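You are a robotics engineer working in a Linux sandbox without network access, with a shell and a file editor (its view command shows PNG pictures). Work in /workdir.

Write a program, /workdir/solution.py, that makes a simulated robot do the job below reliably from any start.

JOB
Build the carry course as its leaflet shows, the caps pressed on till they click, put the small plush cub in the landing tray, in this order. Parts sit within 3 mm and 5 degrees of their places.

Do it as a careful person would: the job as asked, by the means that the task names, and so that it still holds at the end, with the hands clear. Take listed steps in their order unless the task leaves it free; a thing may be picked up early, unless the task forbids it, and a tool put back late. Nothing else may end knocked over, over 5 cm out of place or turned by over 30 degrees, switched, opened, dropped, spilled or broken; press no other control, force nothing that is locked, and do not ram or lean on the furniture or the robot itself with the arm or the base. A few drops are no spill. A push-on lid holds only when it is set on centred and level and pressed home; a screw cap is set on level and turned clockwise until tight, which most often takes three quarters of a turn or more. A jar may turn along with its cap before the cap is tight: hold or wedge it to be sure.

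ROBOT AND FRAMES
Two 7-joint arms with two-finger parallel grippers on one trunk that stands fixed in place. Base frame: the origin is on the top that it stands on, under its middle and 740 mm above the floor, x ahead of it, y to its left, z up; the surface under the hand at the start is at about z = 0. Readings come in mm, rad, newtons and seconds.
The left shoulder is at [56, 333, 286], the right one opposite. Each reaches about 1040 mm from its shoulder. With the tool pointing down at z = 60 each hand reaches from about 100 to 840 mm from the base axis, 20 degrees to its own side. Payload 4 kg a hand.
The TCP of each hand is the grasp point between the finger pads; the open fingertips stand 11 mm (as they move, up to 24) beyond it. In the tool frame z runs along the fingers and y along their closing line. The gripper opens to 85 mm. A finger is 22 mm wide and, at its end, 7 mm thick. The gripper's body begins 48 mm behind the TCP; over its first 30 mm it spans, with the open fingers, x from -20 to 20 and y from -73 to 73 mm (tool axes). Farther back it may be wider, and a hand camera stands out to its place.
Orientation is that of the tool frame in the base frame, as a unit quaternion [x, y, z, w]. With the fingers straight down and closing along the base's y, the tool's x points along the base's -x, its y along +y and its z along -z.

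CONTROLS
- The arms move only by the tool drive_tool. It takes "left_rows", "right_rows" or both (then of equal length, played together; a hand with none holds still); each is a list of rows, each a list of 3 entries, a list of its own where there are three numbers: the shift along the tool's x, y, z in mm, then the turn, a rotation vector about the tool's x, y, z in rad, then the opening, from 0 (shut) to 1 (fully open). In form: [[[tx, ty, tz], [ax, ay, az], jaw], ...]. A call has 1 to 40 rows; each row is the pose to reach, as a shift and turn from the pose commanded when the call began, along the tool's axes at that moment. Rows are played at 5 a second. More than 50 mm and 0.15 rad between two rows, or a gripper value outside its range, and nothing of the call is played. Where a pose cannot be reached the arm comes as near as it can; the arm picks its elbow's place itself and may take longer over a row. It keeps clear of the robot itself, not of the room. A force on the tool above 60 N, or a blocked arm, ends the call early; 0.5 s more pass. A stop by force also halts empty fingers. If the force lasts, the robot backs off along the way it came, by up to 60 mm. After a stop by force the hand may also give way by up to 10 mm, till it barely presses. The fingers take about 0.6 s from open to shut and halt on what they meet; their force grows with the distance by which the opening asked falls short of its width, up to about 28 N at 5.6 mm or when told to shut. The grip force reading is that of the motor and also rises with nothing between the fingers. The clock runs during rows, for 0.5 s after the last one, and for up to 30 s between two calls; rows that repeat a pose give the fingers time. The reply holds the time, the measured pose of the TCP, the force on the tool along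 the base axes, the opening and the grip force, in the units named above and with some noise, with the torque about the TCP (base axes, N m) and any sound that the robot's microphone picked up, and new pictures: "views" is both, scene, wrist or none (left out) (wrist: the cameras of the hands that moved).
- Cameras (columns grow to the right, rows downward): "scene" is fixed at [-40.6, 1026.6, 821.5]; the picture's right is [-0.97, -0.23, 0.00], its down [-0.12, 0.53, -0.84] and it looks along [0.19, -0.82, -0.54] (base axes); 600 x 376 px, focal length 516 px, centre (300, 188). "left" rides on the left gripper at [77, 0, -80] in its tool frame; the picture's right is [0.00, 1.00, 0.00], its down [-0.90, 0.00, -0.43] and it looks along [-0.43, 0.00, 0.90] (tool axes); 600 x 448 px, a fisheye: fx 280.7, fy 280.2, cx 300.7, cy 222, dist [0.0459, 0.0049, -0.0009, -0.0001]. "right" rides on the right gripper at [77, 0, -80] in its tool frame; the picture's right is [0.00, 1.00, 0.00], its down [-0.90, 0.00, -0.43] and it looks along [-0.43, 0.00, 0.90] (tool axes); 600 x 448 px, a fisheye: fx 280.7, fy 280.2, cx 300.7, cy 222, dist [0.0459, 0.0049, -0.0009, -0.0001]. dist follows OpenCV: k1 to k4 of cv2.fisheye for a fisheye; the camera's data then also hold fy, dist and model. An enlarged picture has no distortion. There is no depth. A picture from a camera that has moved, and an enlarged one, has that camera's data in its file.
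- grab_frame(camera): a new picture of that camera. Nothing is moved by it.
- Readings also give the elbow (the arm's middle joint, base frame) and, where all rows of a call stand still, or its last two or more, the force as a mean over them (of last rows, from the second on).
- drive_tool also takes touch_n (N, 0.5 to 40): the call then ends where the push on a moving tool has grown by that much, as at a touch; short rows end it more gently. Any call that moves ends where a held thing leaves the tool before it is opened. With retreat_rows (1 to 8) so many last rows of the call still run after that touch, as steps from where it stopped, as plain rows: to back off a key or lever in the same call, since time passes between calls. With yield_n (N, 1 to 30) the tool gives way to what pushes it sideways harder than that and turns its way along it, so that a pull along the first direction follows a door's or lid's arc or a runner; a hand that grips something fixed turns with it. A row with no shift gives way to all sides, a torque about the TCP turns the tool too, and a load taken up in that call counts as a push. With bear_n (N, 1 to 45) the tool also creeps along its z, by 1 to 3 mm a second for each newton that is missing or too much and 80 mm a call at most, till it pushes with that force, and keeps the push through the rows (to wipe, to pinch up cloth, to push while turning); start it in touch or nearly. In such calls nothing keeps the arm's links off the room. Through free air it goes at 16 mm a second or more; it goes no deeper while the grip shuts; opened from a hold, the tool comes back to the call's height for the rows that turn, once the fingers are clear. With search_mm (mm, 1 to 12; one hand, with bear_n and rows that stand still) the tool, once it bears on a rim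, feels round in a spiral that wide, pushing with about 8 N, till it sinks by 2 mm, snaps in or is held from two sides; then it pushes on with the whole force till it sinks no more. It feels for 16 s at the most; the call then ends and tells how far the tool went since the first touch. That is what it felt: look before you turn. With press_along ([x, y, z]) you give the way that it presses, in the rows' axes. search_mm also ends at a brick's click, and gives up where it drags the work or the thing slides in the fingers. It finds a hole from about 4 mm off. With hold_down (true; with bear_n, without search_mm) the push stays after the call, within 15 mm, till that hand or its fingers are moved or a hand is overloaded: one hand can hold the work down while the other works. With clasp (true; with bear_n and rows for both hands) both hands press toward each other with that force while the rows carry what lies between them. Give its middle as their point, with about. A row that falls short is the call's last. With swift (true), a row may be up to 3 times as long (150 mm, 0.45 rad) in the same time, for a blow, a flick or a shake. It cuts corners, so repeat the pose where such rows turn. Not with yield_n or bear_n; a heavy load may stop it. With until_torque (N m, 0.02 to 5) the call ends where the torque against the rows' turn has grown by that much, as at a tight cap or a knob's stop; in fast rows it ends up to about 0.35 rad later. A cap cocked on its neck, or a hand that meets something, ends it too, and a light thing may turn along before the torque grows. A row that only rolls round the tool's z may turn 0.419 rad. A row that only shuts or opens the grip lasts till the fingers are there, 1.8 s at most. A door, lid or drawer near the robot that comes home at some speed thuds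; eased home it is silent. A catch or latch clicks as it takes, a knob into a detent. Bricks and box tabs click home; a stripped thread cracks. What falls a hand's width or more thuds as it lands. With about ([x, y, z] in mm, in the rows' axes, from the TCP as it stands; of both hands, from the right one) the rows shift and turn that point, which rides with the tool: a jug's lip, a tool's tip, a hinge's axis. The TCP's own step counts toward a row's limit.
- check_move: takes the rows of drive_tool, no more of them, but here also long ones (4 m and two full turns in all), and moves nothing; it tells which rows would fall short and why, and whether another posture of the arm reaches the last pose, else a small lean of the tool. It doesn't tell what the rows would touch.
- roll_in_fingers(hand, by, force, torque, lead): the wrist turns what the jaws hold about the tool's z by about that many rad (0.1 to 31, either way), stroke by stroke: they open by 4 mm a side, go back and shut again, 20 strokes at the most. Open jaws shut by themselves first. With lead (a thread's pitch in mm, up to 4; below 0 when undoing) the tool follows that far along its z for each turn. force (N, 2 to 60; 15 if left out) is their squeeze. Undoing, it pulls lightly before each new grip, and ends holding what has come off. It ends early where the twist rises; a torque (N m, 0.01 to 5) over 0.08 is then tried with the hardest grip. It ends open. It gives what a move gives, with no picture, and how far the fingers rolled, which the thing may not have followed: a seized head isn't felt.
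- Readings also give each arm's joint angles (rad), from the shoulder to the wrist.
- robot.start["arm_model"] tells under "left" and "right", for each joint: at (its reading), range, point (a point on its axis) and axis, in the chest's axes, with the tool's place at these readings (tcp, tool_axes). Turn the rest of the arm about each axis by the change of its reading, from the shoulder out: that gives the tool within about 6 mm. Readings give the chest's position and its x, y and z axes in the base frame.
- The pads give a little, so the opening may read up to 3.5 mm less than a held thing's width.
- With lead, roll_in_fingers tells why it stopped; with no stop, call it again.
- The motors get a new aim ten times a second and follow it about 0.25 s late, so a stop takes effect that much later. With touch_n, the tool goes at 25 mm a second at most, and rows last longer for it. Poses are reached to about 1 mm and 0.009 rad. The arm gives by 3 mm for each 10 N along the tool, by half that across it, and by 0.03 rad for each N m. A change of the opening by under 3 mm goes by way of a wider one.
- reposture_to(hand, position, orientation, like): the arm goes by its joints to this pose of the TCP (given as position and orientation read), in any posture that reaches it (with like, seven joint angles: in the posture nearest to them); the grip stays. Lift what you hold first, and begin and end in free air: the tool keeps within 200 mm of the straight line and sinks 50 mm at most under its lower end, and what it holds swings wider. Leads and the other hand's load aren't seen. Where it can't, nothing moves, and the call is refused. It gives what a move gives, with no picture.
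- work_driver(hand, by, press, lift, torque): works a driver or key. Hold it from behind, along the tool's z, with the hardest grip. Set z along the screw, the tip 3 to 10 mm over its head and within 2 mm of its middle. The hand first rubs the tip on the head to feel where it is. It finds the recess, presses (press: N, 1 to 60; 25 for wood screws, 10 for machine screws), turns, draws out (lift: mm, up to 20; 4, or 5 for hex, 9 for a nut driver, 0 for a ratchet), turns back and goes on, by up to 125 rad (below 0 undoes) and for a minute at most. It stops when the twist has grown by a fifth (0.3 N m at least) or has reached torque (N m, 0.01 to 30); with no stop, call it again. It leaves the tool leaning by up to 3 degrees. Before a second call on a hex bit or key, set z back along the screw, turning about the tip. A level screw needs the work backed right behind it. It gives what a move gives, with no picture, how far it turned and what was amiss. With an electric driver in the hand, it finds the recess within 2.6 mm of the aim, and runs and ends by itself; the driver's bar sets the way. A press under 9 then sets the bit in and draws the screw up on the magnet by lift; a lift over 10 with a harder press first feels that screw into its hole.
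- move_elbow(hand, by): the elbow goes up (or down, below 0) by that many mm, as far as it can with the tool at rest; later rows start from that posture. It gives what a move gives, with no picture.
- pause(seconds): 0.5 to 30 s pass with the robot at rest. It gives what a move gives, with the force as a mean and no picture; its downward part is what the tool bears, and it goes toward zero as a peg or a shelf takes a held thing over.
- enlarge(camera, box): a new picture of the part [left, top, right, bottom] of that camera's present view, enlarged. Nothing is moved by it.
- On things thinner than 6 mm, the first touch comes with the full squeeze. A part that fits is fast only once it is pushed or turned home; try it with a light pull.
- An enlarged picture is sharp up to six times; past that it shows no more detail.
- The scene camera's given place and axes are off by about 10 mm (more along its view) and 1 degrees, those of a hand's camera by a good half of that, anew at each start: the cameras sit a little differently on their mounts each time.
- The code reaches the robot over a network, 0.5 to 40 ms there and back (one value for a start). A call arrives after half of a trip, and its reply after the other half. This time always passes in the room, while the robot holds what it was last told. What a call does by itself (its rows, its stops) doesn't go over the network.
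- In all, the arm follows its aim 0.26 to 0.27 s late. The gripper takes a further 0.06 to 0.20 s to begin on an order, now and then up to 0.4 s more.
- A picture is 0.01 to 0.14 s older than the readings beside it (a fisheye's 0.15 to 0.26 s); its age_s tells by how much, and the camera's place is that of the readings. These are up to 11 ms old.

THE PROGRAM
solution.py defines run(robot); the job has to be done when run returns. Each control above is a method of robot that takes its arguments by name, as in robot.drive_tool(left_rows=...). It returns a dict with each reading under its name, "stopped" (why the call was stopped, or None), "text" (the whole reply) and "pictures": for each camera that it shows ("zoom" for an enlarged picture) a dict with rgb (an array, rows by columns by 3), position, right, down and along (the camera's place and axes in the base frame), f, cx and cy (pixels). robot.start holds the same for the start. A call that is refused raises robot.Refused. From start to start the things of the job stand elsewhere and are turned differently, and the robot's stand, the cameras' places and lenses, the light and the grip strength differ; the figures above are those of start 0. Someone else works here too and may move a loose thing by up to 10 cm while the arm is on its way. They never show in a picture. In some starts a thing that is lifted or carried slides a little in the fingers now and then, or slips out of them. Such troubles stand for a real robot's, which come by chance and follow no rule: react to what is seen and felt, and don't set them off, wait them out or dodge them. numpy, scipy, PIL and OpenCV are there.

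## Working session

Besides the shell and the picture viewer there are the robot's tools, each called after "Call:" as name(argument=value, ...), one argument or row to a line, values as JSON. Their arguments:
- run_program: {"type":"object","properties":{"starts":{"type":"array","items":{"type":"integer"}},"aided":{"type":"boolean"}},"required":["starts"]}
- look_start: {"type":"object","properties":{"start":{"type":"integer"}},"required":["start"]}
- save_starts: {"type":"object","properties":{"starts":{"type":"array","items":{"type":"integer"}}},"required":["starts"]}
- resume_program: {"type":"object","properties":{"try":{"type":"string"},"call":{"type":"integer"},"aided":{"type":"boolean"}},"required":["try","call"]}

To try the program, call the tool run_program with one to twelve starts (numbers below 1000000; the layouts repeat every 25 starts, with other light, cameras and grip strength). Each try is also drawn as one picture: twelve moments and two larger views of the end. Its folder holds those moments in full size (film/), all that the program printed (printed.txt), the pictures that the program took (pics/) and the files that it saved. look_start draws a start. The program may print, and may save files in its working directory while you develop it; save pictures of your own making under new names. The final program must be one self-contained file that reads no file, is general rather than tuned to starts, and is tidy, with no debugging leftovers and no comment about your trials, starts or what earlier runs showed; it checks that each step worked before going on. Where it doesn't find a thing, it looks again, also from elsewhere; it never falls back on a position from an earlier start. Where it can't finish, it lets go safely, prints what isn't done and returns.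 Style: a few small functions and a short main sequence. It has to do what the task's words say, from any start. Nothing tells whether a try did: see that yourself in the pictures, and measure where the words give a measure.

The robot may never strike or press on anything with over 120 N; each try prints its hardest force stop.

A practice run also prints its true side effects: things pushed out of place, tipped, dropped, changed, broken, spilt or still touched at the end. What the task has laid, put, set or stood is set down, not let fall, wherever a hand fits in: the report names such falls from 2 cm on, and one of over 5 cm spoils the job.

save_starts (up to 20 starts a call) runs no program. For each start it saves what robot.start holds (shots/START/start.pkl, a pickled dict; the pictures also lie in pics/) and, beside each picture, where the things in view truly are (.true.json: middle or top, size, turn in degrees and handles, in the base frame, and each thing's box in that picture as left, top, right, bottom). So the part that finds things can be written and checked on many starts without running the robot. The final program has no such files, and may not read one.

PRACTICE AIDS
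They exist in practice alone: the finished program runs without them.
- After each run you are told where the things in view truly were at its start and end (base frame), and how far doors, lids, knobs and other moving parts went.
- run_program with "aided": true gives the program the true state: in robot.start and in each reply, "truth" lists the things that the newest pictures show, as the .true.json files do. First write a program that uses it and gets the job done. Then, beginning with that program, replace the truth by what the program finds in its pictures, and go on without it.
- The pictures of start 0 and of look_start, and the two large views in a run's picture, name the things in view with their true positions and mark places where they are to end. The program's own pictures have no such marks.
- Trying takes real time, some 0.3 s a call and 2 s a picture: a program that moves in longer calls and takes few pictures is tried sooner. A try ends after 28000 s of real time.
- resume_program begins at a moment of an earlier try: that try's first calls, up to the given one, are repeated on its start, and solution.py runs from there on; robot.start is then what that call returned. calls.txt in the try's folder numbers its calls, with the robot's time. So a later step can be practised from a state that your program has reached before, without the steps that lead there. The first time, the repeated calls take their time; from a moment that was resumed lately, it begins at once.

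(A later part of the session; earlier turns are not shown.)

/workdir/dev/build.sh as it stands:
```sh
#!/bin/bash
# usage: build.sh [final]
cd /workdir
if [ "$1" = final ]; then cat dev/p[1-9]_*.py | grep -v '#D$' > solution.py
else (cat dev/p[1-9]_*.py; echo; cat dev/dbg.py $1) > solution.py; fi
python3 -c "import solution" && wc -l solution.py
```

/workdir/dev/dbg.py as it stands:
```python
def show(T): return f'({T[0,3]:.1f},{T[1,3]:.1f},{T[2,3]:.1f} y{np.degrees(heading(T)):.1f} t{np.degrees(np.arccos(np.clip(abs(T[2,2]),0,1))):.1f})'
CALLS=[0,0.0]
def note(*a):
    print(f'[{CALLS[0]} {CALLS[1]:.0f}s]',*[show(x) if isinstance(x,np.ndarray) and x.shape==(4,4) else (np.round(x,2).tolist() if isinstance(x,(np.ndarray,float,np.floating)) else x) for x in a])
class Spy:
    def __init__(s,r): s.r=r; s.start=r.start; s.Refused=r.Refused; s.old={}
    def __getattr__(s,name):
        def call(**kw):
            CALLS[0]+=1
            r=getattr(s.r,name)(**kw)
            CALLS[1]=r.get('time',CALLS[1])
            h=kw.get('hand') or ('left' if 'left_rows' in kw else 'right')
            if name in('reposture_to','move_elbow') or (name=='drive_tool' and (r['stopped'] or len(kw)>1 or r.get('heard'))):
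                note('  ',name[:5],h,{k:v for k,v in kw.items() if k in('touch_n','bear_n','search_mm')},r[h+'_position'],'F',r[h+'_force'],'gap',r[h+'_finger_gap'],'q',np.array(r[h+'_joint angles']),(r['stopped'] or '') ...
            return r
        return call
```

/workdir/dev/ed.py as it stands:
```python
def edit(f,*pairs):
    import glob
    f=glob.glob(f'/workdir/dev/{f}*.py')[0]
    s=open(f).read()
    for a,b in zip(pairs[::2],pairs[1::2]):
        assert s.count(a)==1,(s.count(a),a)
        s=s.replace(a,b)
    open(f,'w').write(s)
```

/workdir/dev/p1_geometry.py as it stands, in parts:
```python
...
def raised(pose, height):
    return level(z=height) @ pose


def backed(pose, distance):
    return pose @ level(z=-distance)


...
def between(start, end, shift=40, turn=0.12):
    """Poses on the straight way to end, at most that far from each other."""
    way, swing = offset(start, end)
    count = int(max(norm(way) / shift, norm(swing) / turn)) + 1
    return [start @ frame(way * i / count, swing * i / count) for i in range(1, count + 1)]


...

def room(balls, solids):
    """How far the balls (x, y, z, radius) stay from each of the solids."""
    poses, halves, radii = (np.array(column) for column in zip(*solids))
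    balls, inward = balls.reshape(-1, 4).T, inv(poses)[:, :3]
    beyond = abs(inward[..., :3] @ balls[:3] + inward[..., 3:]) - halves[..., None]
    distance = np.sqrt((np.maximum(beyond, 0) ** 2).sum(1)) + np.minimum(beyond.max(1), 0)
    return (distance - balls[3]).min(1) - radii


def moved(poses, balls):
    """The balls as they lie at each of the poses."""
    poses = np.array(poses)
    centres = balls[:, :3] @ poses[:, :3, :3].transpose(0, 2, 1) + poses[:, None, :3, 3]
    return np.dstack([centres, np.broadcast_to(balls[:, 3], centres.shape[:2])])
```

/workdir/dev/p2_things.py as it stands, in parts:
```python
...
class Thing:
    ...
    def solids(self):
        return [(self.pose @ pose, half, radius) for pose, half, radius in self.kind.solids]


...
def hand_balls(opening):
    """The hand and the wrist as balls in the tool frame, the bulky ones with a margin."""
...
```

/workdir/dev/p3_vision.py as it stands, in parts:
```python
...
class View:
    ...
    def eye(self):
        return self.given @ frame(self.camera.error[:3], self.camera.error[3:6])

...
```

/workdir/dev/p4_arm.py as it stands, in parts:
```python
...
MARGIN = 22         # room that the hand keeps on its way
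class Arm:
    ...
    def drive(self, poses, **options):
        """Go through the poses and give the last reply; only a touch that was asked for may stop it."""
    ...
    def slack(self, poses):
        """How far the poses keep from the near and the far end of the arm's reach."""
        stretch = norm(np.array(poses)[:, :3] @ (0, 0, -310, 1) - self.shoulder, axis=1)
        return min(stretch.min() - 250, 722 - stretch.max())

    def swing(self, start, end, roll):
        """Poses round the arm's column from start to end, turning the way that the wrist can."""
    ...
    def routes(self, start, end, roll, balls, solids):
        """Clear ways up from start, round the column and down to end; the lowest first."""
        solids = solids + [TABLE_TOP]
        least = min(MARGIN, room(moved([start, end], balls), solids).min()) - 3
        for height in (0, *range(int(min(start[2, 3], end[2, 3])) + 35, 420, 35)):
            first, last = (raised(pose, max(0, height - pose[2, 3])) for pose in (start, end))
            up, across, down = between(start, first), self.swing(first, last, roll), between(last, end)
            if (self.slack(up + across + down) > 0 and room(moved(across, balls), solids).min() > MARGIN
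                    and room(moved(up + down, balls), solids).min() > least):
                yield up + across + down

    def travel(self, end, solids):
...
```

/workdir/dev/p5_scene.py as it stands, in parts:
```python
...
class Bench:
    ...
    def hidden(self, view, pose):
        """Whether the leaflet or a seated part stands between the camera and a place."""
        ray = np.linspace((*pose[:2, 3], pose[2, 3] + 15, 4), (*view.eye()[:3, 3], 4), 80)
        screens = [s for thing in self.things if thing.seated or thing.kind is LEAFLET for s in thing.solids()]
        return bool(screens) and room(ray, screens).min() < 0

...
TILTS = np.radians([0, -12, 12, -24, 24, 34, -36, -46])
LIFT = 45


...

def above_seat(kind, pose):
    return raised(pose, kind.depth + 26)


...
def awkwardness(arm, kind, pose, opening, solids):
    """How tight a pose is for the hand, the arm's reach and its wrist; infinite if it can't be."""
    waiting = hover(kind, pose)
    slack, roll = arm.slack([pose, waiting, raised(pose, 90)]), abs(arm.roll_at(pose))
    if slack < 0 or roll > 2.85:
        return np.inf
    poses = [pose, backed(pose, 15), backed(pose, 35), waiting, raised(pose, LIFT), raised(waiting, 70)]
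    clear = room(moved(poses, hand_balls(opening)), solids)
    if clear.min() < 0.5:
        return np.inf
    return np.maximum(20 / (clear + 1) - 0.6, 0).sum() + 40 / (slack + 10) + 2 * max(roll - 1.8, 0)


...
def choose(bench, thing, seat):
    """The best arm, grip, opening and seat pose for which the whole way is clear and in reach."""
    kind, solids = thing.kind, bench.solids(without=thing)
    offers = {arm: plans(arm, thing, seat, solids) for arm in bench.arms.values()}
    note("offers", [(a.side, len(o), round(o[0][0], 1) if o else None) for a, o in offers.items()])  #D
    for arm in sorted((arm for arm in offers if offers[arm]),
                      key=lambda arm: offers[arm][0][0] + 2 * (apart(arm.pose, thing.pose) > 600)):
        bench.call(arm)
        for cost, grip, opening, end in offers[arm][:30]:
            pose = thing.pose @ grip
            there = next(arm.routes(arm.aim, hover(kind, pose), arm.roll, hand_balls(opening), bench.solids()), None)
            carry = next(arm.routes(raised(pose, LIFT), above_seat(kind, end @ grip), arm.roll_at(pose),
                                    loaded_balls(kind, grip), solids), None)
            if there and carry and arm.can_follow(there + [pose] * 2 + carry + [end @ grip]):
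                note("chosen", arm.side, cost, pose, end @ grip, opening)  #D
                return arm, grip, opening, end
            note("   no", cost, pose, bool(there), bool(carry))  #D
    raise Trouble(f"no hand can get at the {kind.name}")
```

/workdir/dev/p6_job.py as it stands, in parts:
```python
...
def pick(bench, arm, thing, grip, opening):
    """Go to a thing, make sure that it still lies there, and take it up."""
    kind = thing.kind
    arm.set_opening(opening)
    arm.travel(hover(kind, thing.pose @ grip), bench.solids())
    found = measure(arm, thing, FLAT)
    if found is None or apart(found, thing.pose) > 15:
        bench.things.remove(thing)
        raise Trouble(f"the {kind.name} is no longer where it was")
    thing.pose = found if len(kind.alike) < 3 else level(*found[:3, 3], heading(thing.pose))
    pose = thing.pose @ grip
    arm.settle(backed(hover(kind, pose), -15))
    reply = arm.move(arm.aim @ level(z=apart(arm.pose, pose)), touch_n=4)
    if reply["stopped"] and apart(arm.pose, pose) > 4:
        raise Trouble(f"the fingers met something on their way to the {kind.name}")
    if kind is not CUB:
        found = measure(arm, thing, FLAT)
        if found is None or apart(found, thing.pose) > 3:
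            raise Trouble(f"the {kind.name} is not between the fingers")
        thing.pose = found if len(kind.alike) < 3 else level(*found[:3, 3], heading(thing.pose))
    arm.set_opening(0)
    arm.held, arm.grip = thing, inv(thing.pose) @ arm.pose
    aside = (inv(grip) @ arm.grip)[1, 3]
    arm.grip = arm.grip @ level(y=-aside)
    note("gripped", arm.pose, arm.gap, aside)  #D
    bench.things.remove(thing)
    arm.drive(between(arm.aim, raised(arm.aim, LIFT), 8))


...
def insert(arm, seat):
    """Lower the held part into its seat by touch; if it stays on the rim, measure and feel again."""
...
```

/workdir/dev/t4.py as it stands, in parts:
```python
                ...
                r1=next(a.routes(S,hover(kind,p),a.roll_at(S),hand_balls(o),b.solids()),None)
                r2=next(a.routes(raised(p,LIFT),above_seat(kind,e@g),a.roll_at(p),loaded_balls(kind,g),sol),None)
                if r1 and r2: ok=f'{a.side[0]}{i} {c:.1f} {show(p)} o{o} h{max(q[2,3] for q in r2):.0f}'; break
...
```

```bash
cd /workdir && python3 - <<'E'
import sys; sys.path.insert(0,'dev')
from ed import edit
edit('p1_','''def room(balls, solids):
    """How far the balls (x, y, z, radius) stay from each of the solids."""
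    poses, halves, radii = (np.array(column) for column in zip(*solids))
    balls, inward = balls.reshape(-1, 4).T, inv(poses)[:, :3]
    beyond = abs(inward[..., :3] @ balls[:3] + inward[..., 3:]) - halves[..., None]
    distance = np.sqrt((np.maximum(beyond, 0) ** 2).sum(1)) + np.minimum(beyond.max(1), 0)
    return (distance - balls[3]).min(1) - radii


def moved(poses, balls):
    """The balls as they lie at each of the poses."""
    poses = np.array(poses)
    centres = balls[:, :3] @ poses[:, :3, :3].transpose(0, 2, 1) + poses[:, None, :3, 3]
    return np.dstack([centres, np.broadcast_to(balls[:, 3], centres.shape[:2])])
''','''def room(poses, balls, solids):
    """How far a body of balls (x, y, z, radius) stays from the solids: a row for each of its poses."""
    places, halves, radii = (np.array(column) for column in zip(*solids))
    inward = (inv(places) @ np.array(poses)[:, None])[..., :3, :]
    beyond = abs(inward[..., :3] @ balls[:, :3].T + inward[..., 3:]) - halves[..., None]
    distance = np.sqrt((np.maximum(beyond, 0) ** 2).sum(2)) + np.minimum(beyond.max(2), 0)
    return (distance - balls[:, 3]).min(2) - radii
''')
edit('p4_','''        least = min(MARGIN, room(moved([start, end], balls), solids).min()) - 3
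''','''        ends = room([start, end], balls, solids).min(1)
''','''            up, across, down = between(start, first), self.swing(first, last, roll), between(last, end)
            if (self.slack(up + across + down) > 0 and room(moved(across, balls), solids).min() > MARGIN
                    and room(moved(up + down, balls), solids).min() > least):
                yield up + across + down
''','''            route = between(start, first) + self.swing(first, last, roll) + between(last, end)
            away = norm(np.array(route)[:, None, :2, 3] - (start[:2, 3], end[:2, 3]), axis=2)
            needed = np.minimum((ends + 0.25 * away).min(1) - 3, MARGIN)
            if self.slack(route) > 0 and (room(route, balls, solids).min(1) > needed).all():
                yield route
''')
edit('p5_','''room(ray, screens).min() < 0''','''room([np.eye(4)], ray, screens).min() < 0''',
'''raised(pose, LIFT), raised(waiting, 70)]
    clear = room(moved(poses, hand_balls(opening)), solids)''','''lifted(pose), raised(waiting, 70)]
    clear = room(poses, hand_balls(opening), solids).min(0)''',
'''LIFT = 45
''','','''def above_seat(''','''def lifted(pose):
    return backed(raised(pose, 25), 35)


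def above_seat(''','arm.routes(raised(pose, LIFT),','arm.routes(lifted(pose),','raised(pose, 90)])','raised(lifted(pose), 30)])')
edit('p6_','''    arm.drive(between(arm.aim, raised(arm.aim, LIFT), 8))''','''    arm.drive(between(arm.aim, raised(arm.aim, 25), 6) + between(raised(arm.aim, 25), lifted(arm.aim), 12))''')
edit('t4','raised(p,LIFT)','lifted(p)')
E
dev/build.sh; python3 dev/t4.py 9 11 5 19 3
```

```text
931 solution.py
start 9
   post r0 1.0 (300.0,258.0,100.0 y-90.0 t0.0) o38 h162 | l0 1.3 (300.0,258.0,100.0 y90.0 t0.0) o38 h162 2s
   post r0 2.2 (298.5,319.5,101.8 y-120.0 t12.0) o38 h195 | l0 1.7 (300.0,322.0,100.0 y150.0 t0.0) o38 h195 1s
   crossbar r1 12.1 (344.3,298.0,27.8 y-96.0 t12.0) o27 h200 | l0 10.2 (344.6,300.9,26.0 y-96.0 t0.0) o27 h198 1s
   cap r0 5.1 (390.0,98.0,28.0 y-30.0 t0.0) o37 h200 | l0 6.0 (387.1,98.0,29.8 y-0.0 t12.0) o37 h202 3s
   cap r none/60 | l0 9.0 (-28.6,304.0,30.0 y15.0 t34.0) o37 h202 7s
   tray r0 4.7 (324.1,-435.7,34.8 y-107.0 t12.0) o26 h95 | l0 6.9 (325.0,-433.0,35.4 y73.0 t24.0) o26 h95 0s
   cub r0 20.4 (220.0,117.0,45.0 y-90.0 t0.0) o85 h245 | l0 19.8 (220.0,117.0,45.0 y-90.0 t0.0) o85 h245 0s
start 11
   post r0 1.8 (398.5,255.5,101.8 y-120.0 t12.0) o38 h164 | l0 0.6 (400.0,258.0,100.0 y90.0 t0.0) o38 h162 2s
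   post r0 2.5 (398.5,319.5,101.8 y-120.0 t12.0) o38 h195 | l0 0.6 (400.0,322.0,100.0 y150.0 t0.0) o38 h195 2s
   crossbar r0 2.1 (325.0,306.0,26.0 y-83.0 t0.0) o38 h198 | l0 2.1 (325.0,306.0,26.0 y97.0 t0.0) o38 h198 1s
   cap r0 27.5 (398.0,211.8,33.9 y-90.0 t36.0) o37 h206 | l0 28.5 (398.0,211.8,33.9 y-90.0 t36.0) o37 h206 2s
   cap r0 4.7 (467.5,-30.5,29.8 y120.0 t12.0) o37 h228 | l0 4.7 (466.0,-28.0,28.0 y30.0 t0.0) o37 h228 8s
   tray r0 2.5 (403.7,-417.8,33.0 y-120.0 t0.0) o26 h93 | l0 3.8 (277.8,-341.7,34.8 y60.0 t12.0) o26 h95 1s
   cub r0 19.2 (320.0,117.0,45.0 y-90.0 t0.0) o85 h245 | l0 18.7 (320.0,117.0,45.0 y-90.0 t0.0) o85 h245 0s
start 5
   post r0 1.8 (398.5,255.5,101.8 y-120.0 t12.0) o38 h164 | l0 0.6 (400.0,258.0,100.0 y90.0 t0.0) o38 h162 3s
   post r0 2.5 (398.5,319.5,101.8 y-120.0 t12.0) o38 h195 | l0 0.6 (400.0,322.0,100.0 y150.0 t0.0) o38 h195 2s
   crossbar r0 2.2 (285.8,346.2,27.8 y-74.0 t12.0) o38 h200 | l0 3.8 (286.6,343.5,28.4 y106.0 t24.0) o38 h225 1s
   cap r0 4.0 (83.0,182.0,28.0 y180.0 t0.0) o37 h200 | l0 7.1 (85.8,177.1,30.4 y120.0 t24.0) o37 h202 4s
   cap r0 6.5 (158.9,360.2,30.4 y150.0 t24.0) o37 h202 | l0 7.6 (161.6,365.0,30.0 y-165.0 t34.0) o37 h202 3s
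   tray r0 3.4 (331.6,-403.5,33.0 y-81.0 t0.0) o26 h93 | l0 6.5 (330.7,-397.9,35.4 y99.0 t24.0) o26 h95 0s
   cub r0 19.2 (320.0,117.0,45.0 y-90.0 t0.0) o85 h245 | l0 18.7 (320.0,117.0,45.0 y-90.0 t0.0) o85 h245 0s
start 19
   post r0 1.8 (398.5,255.5,101.8 y-120.0 t12.0) o38 h164 | l0 0.6 (400.0,258.0,100.0 y90.0 t0.0) o38 h162 2s
   post r0 2.5 (398.5,319.5,101.8 y-120.0 t12.0) o38 h195 | l0 0.6 (400.0,322.0,100.0 y150.0 t0.0) o38 h195 2s
   crossbar r0 1.7 (268.0,324.0,26.0 y-31.0 t0.0) o38 h198 | l0 2.7 (270.5,322.5,27.8 y149.0 t12.0) o38 h200 1s
   cap r0 6.1 (437.2,372.1,30.4 y-120.0 t24.0) o37 h202 | l0 3.5 (440.0,377.0,28.0 y-120.0 t0.0) o37 h228 3s
   cap r0 7.0 (100.9,13.8,30.4 y-150.0 t24.0) o37 h202 | l0 7.5 (100.9,13.8,30.4 y-150.0 t24.0) o37 h202 4s
   tray r0 2.8 (427.5,-355.1,33.0 y-71.0 t0.0) o26 h93 | l0 4.5 (286.7,-397.5,35.4 y109.0 t24.0) o26 h95 1s
   cub r0 19.2 (320.0,117.0,45.0 y-90.0 t0.0) o85 h245 | l0 18.7 (320.0,117.0,45.0 y-90.0 t0.0) o85 h245 0s
start 3
   post r0 1.0 (300.0,258.0,100.0 y-90.0 t0.0) o38 h162 | l0 1.3 (300.0,258.0,100.0 y90.0 t0.0) o38 h162 2s
   post r0 2.2 (298.5,319.5,101.8 y-120.0 t12.0) o38 h195 | l0 1.7 (300.0,322.0,100.0 y150.0 t0.0) o38 h195 2s
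   crossbar r none/0 | l0 4.0 (196.8,371.2,28.0 y-138.0 t34.0) o38 h200 0s
   cap r0 5.7 (335.5,369.5,29.8 y-120.0 t12.0) o37 h202 | l0 4.3 (337.0,372.0,28.0 y-120.0 t0.0) o37 h200 4s
   cap r0 4.0 (44.0,110.0,28.0 y-150.0 t0.0) o37 h200 | l0 10.1 (46.5,108.5,29.8 y-30.0 t12.0) o37 h298 4s
   tray r0 5.6 (192.8,-379.8,35.0 y112.0 t34.0) o26 h95 | l0 4.1 (325.1,-314.8,34.8 y112.0 t12.0) o26 h95 0s
   cub r0 20.4 (220.0,117.0,45.0 y-90.0 t0.0) o85 h245 | l0 19.8 (220.0,117.0,45.0 y-90.0 t0.0) o85 h245 0s
```

Call:
run_program(
  starts=[0,1],
)

```text
start 0: the program ran to its end; ended at 259 s after 118 calls; force stops 0; side effects: none; picture: runs/008_start0/film.png
truly, at the start (base frame, mm): hurdle post middle [400.0, 322.0, 69.0], turned -90.0 degrees; hurdle post middle [400.0, 258.0, 69.0], turned -90.0 degrees; striped crossbar middle [83.0, 141.0, 6.0], turned -121.0 degrees; landing tray middle [283.0, -396.0, 17.0], turned -175.0 degrees; post cap middle [297.0, 323.0, 11.0], turned -62.0 degrees; post cap middle [449.0, 68.0, 11.0], turned 142.0 degrees; small plush cub middle [320.0, 122.0, 36.0]; landing tray top [283.0, -396.0, 4.0], turned -175.0 degrees; course leaflet middle [601.0, -17.0, 133.0], turned -91.0 degrees; black lab book middle [630.0, 340.0, 7.0], turned -87.0 degrees
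truly, at the end (base frame, mm): hurdle post middle [400.0, 322.0, 69.0], turned -90.0 degrees; hurdle post middle [400.0, 258.0, 69.0], turned -90.0 degrees; striped crossbar middle [83.0, 141.0, 6.0], turned -121.0 degrees; landing tray middle [283.0, -396.0, 17.0], turned -175.0 degrees; post cap middle [297.0, 323.0, 11.0], turned -62.0 degrees; post cap middle [449.0, 68.0, 11.0], turned 142.0 degrees; small plush cub middle [320.0, 122.0, 36.0]; landing tray top [283.0, -396.0, 4.0], turned -175.0 degrees; white lab book middle [630.0, -450.0, 7.0], turned -94.0 degrees; course leaflet middle [601.0, -17.0, 133.0], turned -91.0 degrees
02 209s] sight leaflet (-201.0,438.0,0.0 y-0.0 t0.0) 1
[102 209s] sight crossbar (83.9,143.1,0.0 y148.7 t0.0) 0.99
[102 209s] sight cap (449.4,67.3,0.0 y-6.9 t0.0) 1.0
[102 209s] sight cap (299.6,323.7,0.0 y-0.3 t0.0) 1.0
[102 209s] sight cub (321.0,126.0,16.0 y102.0 t0.0) 1
[104 225s]    repos right {} [290.0, -480.1, 350.4] F [0.3, 0.2, -0.5] gap 85.2 q [-0.66, -0.08, -0.07, 1.8, -0.0, 1.43, 0.59]  
[106 228s]    repos left {} [60.2, 640.2, 350.1] F [-0.1, -0.5, 0.6] gap 84.9 q [-1.17, -0.02, 0.4, 1.74, 0.0, 1.42, 0.33]  
[108 230s] sight leaflet (516.0,18.0,0.0 y-0.0 t0.0) 1
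[108 230s] sight cap (297.8,324.2,0.0 y9.8 t0.0) 1.0
[108 230s] sight cap (452.4,68.3,0.0 y-10.7 t0.0) 0.99
[108 230s] sight tray (310.5,-381.3,0.0 y127.8 t0.0) 0.1
[108 230s] sight tray (344.7,-375.9,0.0 y96.4 t0.0) 0.09
[108 230s] sight tray (339.0,-380.7,0.0 y64.3 t0.0) 0.1
[108 230s] sight tray (319.2,-437.4,0.0 y92.1 t0.0) 0.05
[108 230s] sight tray (339.1,-375.7,0.0 y98.9 t0.0) 0.09
[108 230s] sight tray (306.0,-396.0,0.0 y101.5 t0.0) 0.17
[108 230s] sight cub (510.0,-30.0,0.0 y90.0 t0.0) 1
[110 242s]    repos left {} [479.7, 329.7, 349.7] F [0.3, -0.7, -0.5] gap 84.9 q [0.12, 0.26, 0.16, 1.42, -0.04, 1.47, 0.04]  
[112 243s] sight leaflet (504.0,-24.0,0.0 y-0.0 t0.0) 1
[112 243s] sight crossbar (82.9,141.0,0.0 y150.5 t0.0) 0.54
[112 243s] sight cap (295.9,323.5,0.0 y9.4 t0.0) 1.0
[112 243s] sight cap (450.5,69.8,0.0 y5.4 t0.0) 1.0
[112 243s] sight tray (285.8,-373.9,0.0 y8.0 t0.0) 0.2
[112 243s] sight tray (279.8,-389.8,0.0 y39.7 t0.0) 0.18
[112 243s] sight tray (267.6,-392.5,0.0 y97.1 t0.0) 0.24
[112 243s] sight tray (265.4,-376.4,0.0 y37.3 t0.0) 0.14
[112 243s] sight tray (309.8,-371.5,0.0 y35.0 t0.0) 0.18
[112 243s] sight tray (295.9,-351.7,0.0 y151.5 t0.0) 0.05
[112 243s] sight cub (324.0,126.0,16.0 y96.0 t0.0) 1
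[114 254s]    repos left {} [289.7, 480.4, 350.0] F [0.8, 0.4, 0.8] gap 84.9 q [-0.74, -0.09, -0.14, 1.8, -0.01, 1.42, 0.6]  
[116 258s]    repos right {} [480.2, -330.3, 349.8] F [-0.1, -0.5, 0.4] gap 85.2 q [0.11, 0.26, 0.15, 1.42, -0.04, 1.47, 0.04]  
[118 259s] sight leaflet (504.0,-6.0,0.0 y-0.0 t0.0) 1
[118 259s] sight crossbar (85.7,146.1,0.0 y148.6 t0.0) 0.77
[118 259s] sight cap (452.7,69.0,0.0 y-0.1 t0.0) 1.0
[118 259s] sight cap (303.1,323.1,0.0 y-4.2 t0.0) 1.0
[118 259s] sight tray (280.4,-394.6,0.0 y4.6 t0.0) 0.57
[118 259s] sight cub (330.0,129.0,16.0 y72.0 t0.0) 1
Stopped: the post was not found. Not done: post, post, crossbar, cap, cap, tray, cub

start 1: the program ran to its end; ended at 615 s after 397 calls; force stops 0; side effects: none; picture: runs/008_start1/film.png
truly, at the start (base frame, mm): hurdle post middle [400.0, 322.0, 69.0], turned -90.0 degrees; hurdle post middle [400.0, 258.0, 69.0], turned -90.0 degrees; striped crossbar middle [274.0, 296.0, 6.0], turned 71.0 degrees; landing tray middle [302.0, -408.0, 17.0], turned -43.0 degrees; post cap middle [328.0, 365.0, 11.0], turned 172.0 degrees; post cap middle [464.0, 101.0, 11.0], turned -85.0 degrees; small plush cub middle [320.0, 122.0, 36.0]; landing tray top [302.0, -408.0, 4.0], turned -43.0 degrees; black lab book middle [630.0, 340.0, 7.0], turned -87.0 degrees; course leaflet middle [613.0, -22.0, 133.0], turned -91.0 degrees
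truly, at the end (base frame, mm): hurdle post middle [262.0, 0.0, 81.0], turned -120.0 degrees; hurdle post middle [378.0, 0.0, 81.0], turned -60.0 degrees; striped crossbar middle [320.0, 0.0, 127.0], turned 90.0 degrees; landing tray middle [320.0, -125.0, 33.0], turned -90.0 degrees; post cap middle [262.0, 0.0, 144.0], turned -159.0 degrees; post cap middle [378.0, 0.0, 144.0], turned -146.0 degrees; small plush cub middle [319.0, -122.0, 40.0]; landing tray top [320.0, -125.0, 20.0], turned -90.0 degrees
 0.18, -0.03, 1.53, 0.01, 1.44, -0.49]  
[338 523s] sight leaflet (516.0,-18.0,0.0 y-0.0 t0.0) 1
[338 523s] sight tray (297.8,-414.9,0.0 y138.7 t0.0) 0.3
[338 523s] sight tray (302.7,-407.1,0.0 y137.5 t0.0) 0.59
[338 523s] sight cub (321.0,126.0,16.0 y96.0 t0.0) 1
[338 523s] offers [('right', 24, np.float64(2.6)), ('left', 20, np.float64(4.0))]
[339 523s] chosen right 2.65 (356.9,-456.7,33.0 y-132.5 t0.0) (320.6,-197.7,49.0 y-180.0 t0.0) 26
[344 534s] measure tray (302.7,-407.1,0.0 y137.5 t0.0) -> (302.8,-406.1,0.0 y137.5 t0.0) 0.38
[347 538s]    drive right {'touch_n': 4} [356.9, -456.0, 32.3] F [0.7, 0.3, 0.4] gap 26.2 q [-0.37, 0.56, 0.04, 2.26, -0.08, 0.32, 1.31]  
[349 540s] measure tray (302.8,-406.1,0.0 y137.5 t0.0) -> (302.5,-406.0,0.0 y137.7 t0.0) 0.37
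[350 541s] gripped (357.0,-456.1,32.5 y-132.7 t0.1) 2.9 0.58
[355 546s] measure tray (318.9,-123.5,60.3 y90.1 t0.2) -> (318.1,-123.2,60.2 y89.8 t1.3) 0.46
[357 549s] entry (322.3,-198.7,47.6 y179.9 t1.6) (322.2,-198.8,68.6 y179.8 t1.4)
[358 550s]    drive right {'touch_n': 3} [322.0, -199.0, 49.8] F [0.4, 0.9, -0.8] gap 2.9 q [0.58, 0.49, 0.2, 2.34, -0.33, 0.36, -0.1] stopped in row 2 (right hand): the force on the tool changed by as much as was asked; the commanded pose now l 
[362 554s] measure tray (320.6,-124.2,16.0 y90.0 t0.0) -> (320.3,-124.8,17.5 y89.9 t0.8) 0.37
[362 554s] seated (320.3,-124.8,17.5 y89.9 t0.8)
[366 562s]    repos right {} [290.0, -480.5, 350.3] F [0.5, 0.6, 0.0] gap 85.0 q [-0.68, -0.09, -0.08, 1.8, -0.01, 1.42, 0.6]  
[368 567s]    repos left {} [399.5, 149.9, 349.7] F [0.5, -0.1, 0.9] gap 85.3 q [0.46, 0.17, -0.02, 1.53, 0.0, 1.44, -0.49]  
[370 568s] sight leaflet (516.0,-24.0,0.0 y-2.0 t0.0) 1
[370 568s] sight cub (321.0,129.0,16.0 y96.0 t0.0) 1
[370 568s] offers [('right', 6, np.float64(19.1)), ('left', 6, np.float64(18.7))]
[371 568s] chosen left 18.68 (321.8,121.0,45.0 y-84.0 t0.0) (319.3,-116.5,49.0 y89.8 t0.0) 85
[379 583s]    drive left {'touch_n': 4} [321.9, 120.9, 44.6] F [0.2, 0.6, -0.2] gap 85.3 q [0.76, 0.54, 0.12, 2.22, -0.17, 0.39, -2.28]  
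[380 585s] gripped (322.0,121.0,45.9 y-77.9 t0.2) 9.3 -0.69
[389 602s]    drive left {'touch_n': 7} [319.7, -117.3, 48.8] F [0.4, -0.6, 2.0] gap 8.8 q [0.82, 0.83, -0.38, 1.57, 0.39, 0.81, 0.22]  
[393 606s] seated (315.0,-126.0,20.0 y-84.0 t0.0)
The course is built and the cub lies in the tray.
[397 616s]    repos left {} [290.0, 479.9, 350.0] F [0.5, -0.1, -0.1] gap 85.3 q [-0.72, -0.09, -0.13, 1.8, -0.01, 1.42, 0.6]
```

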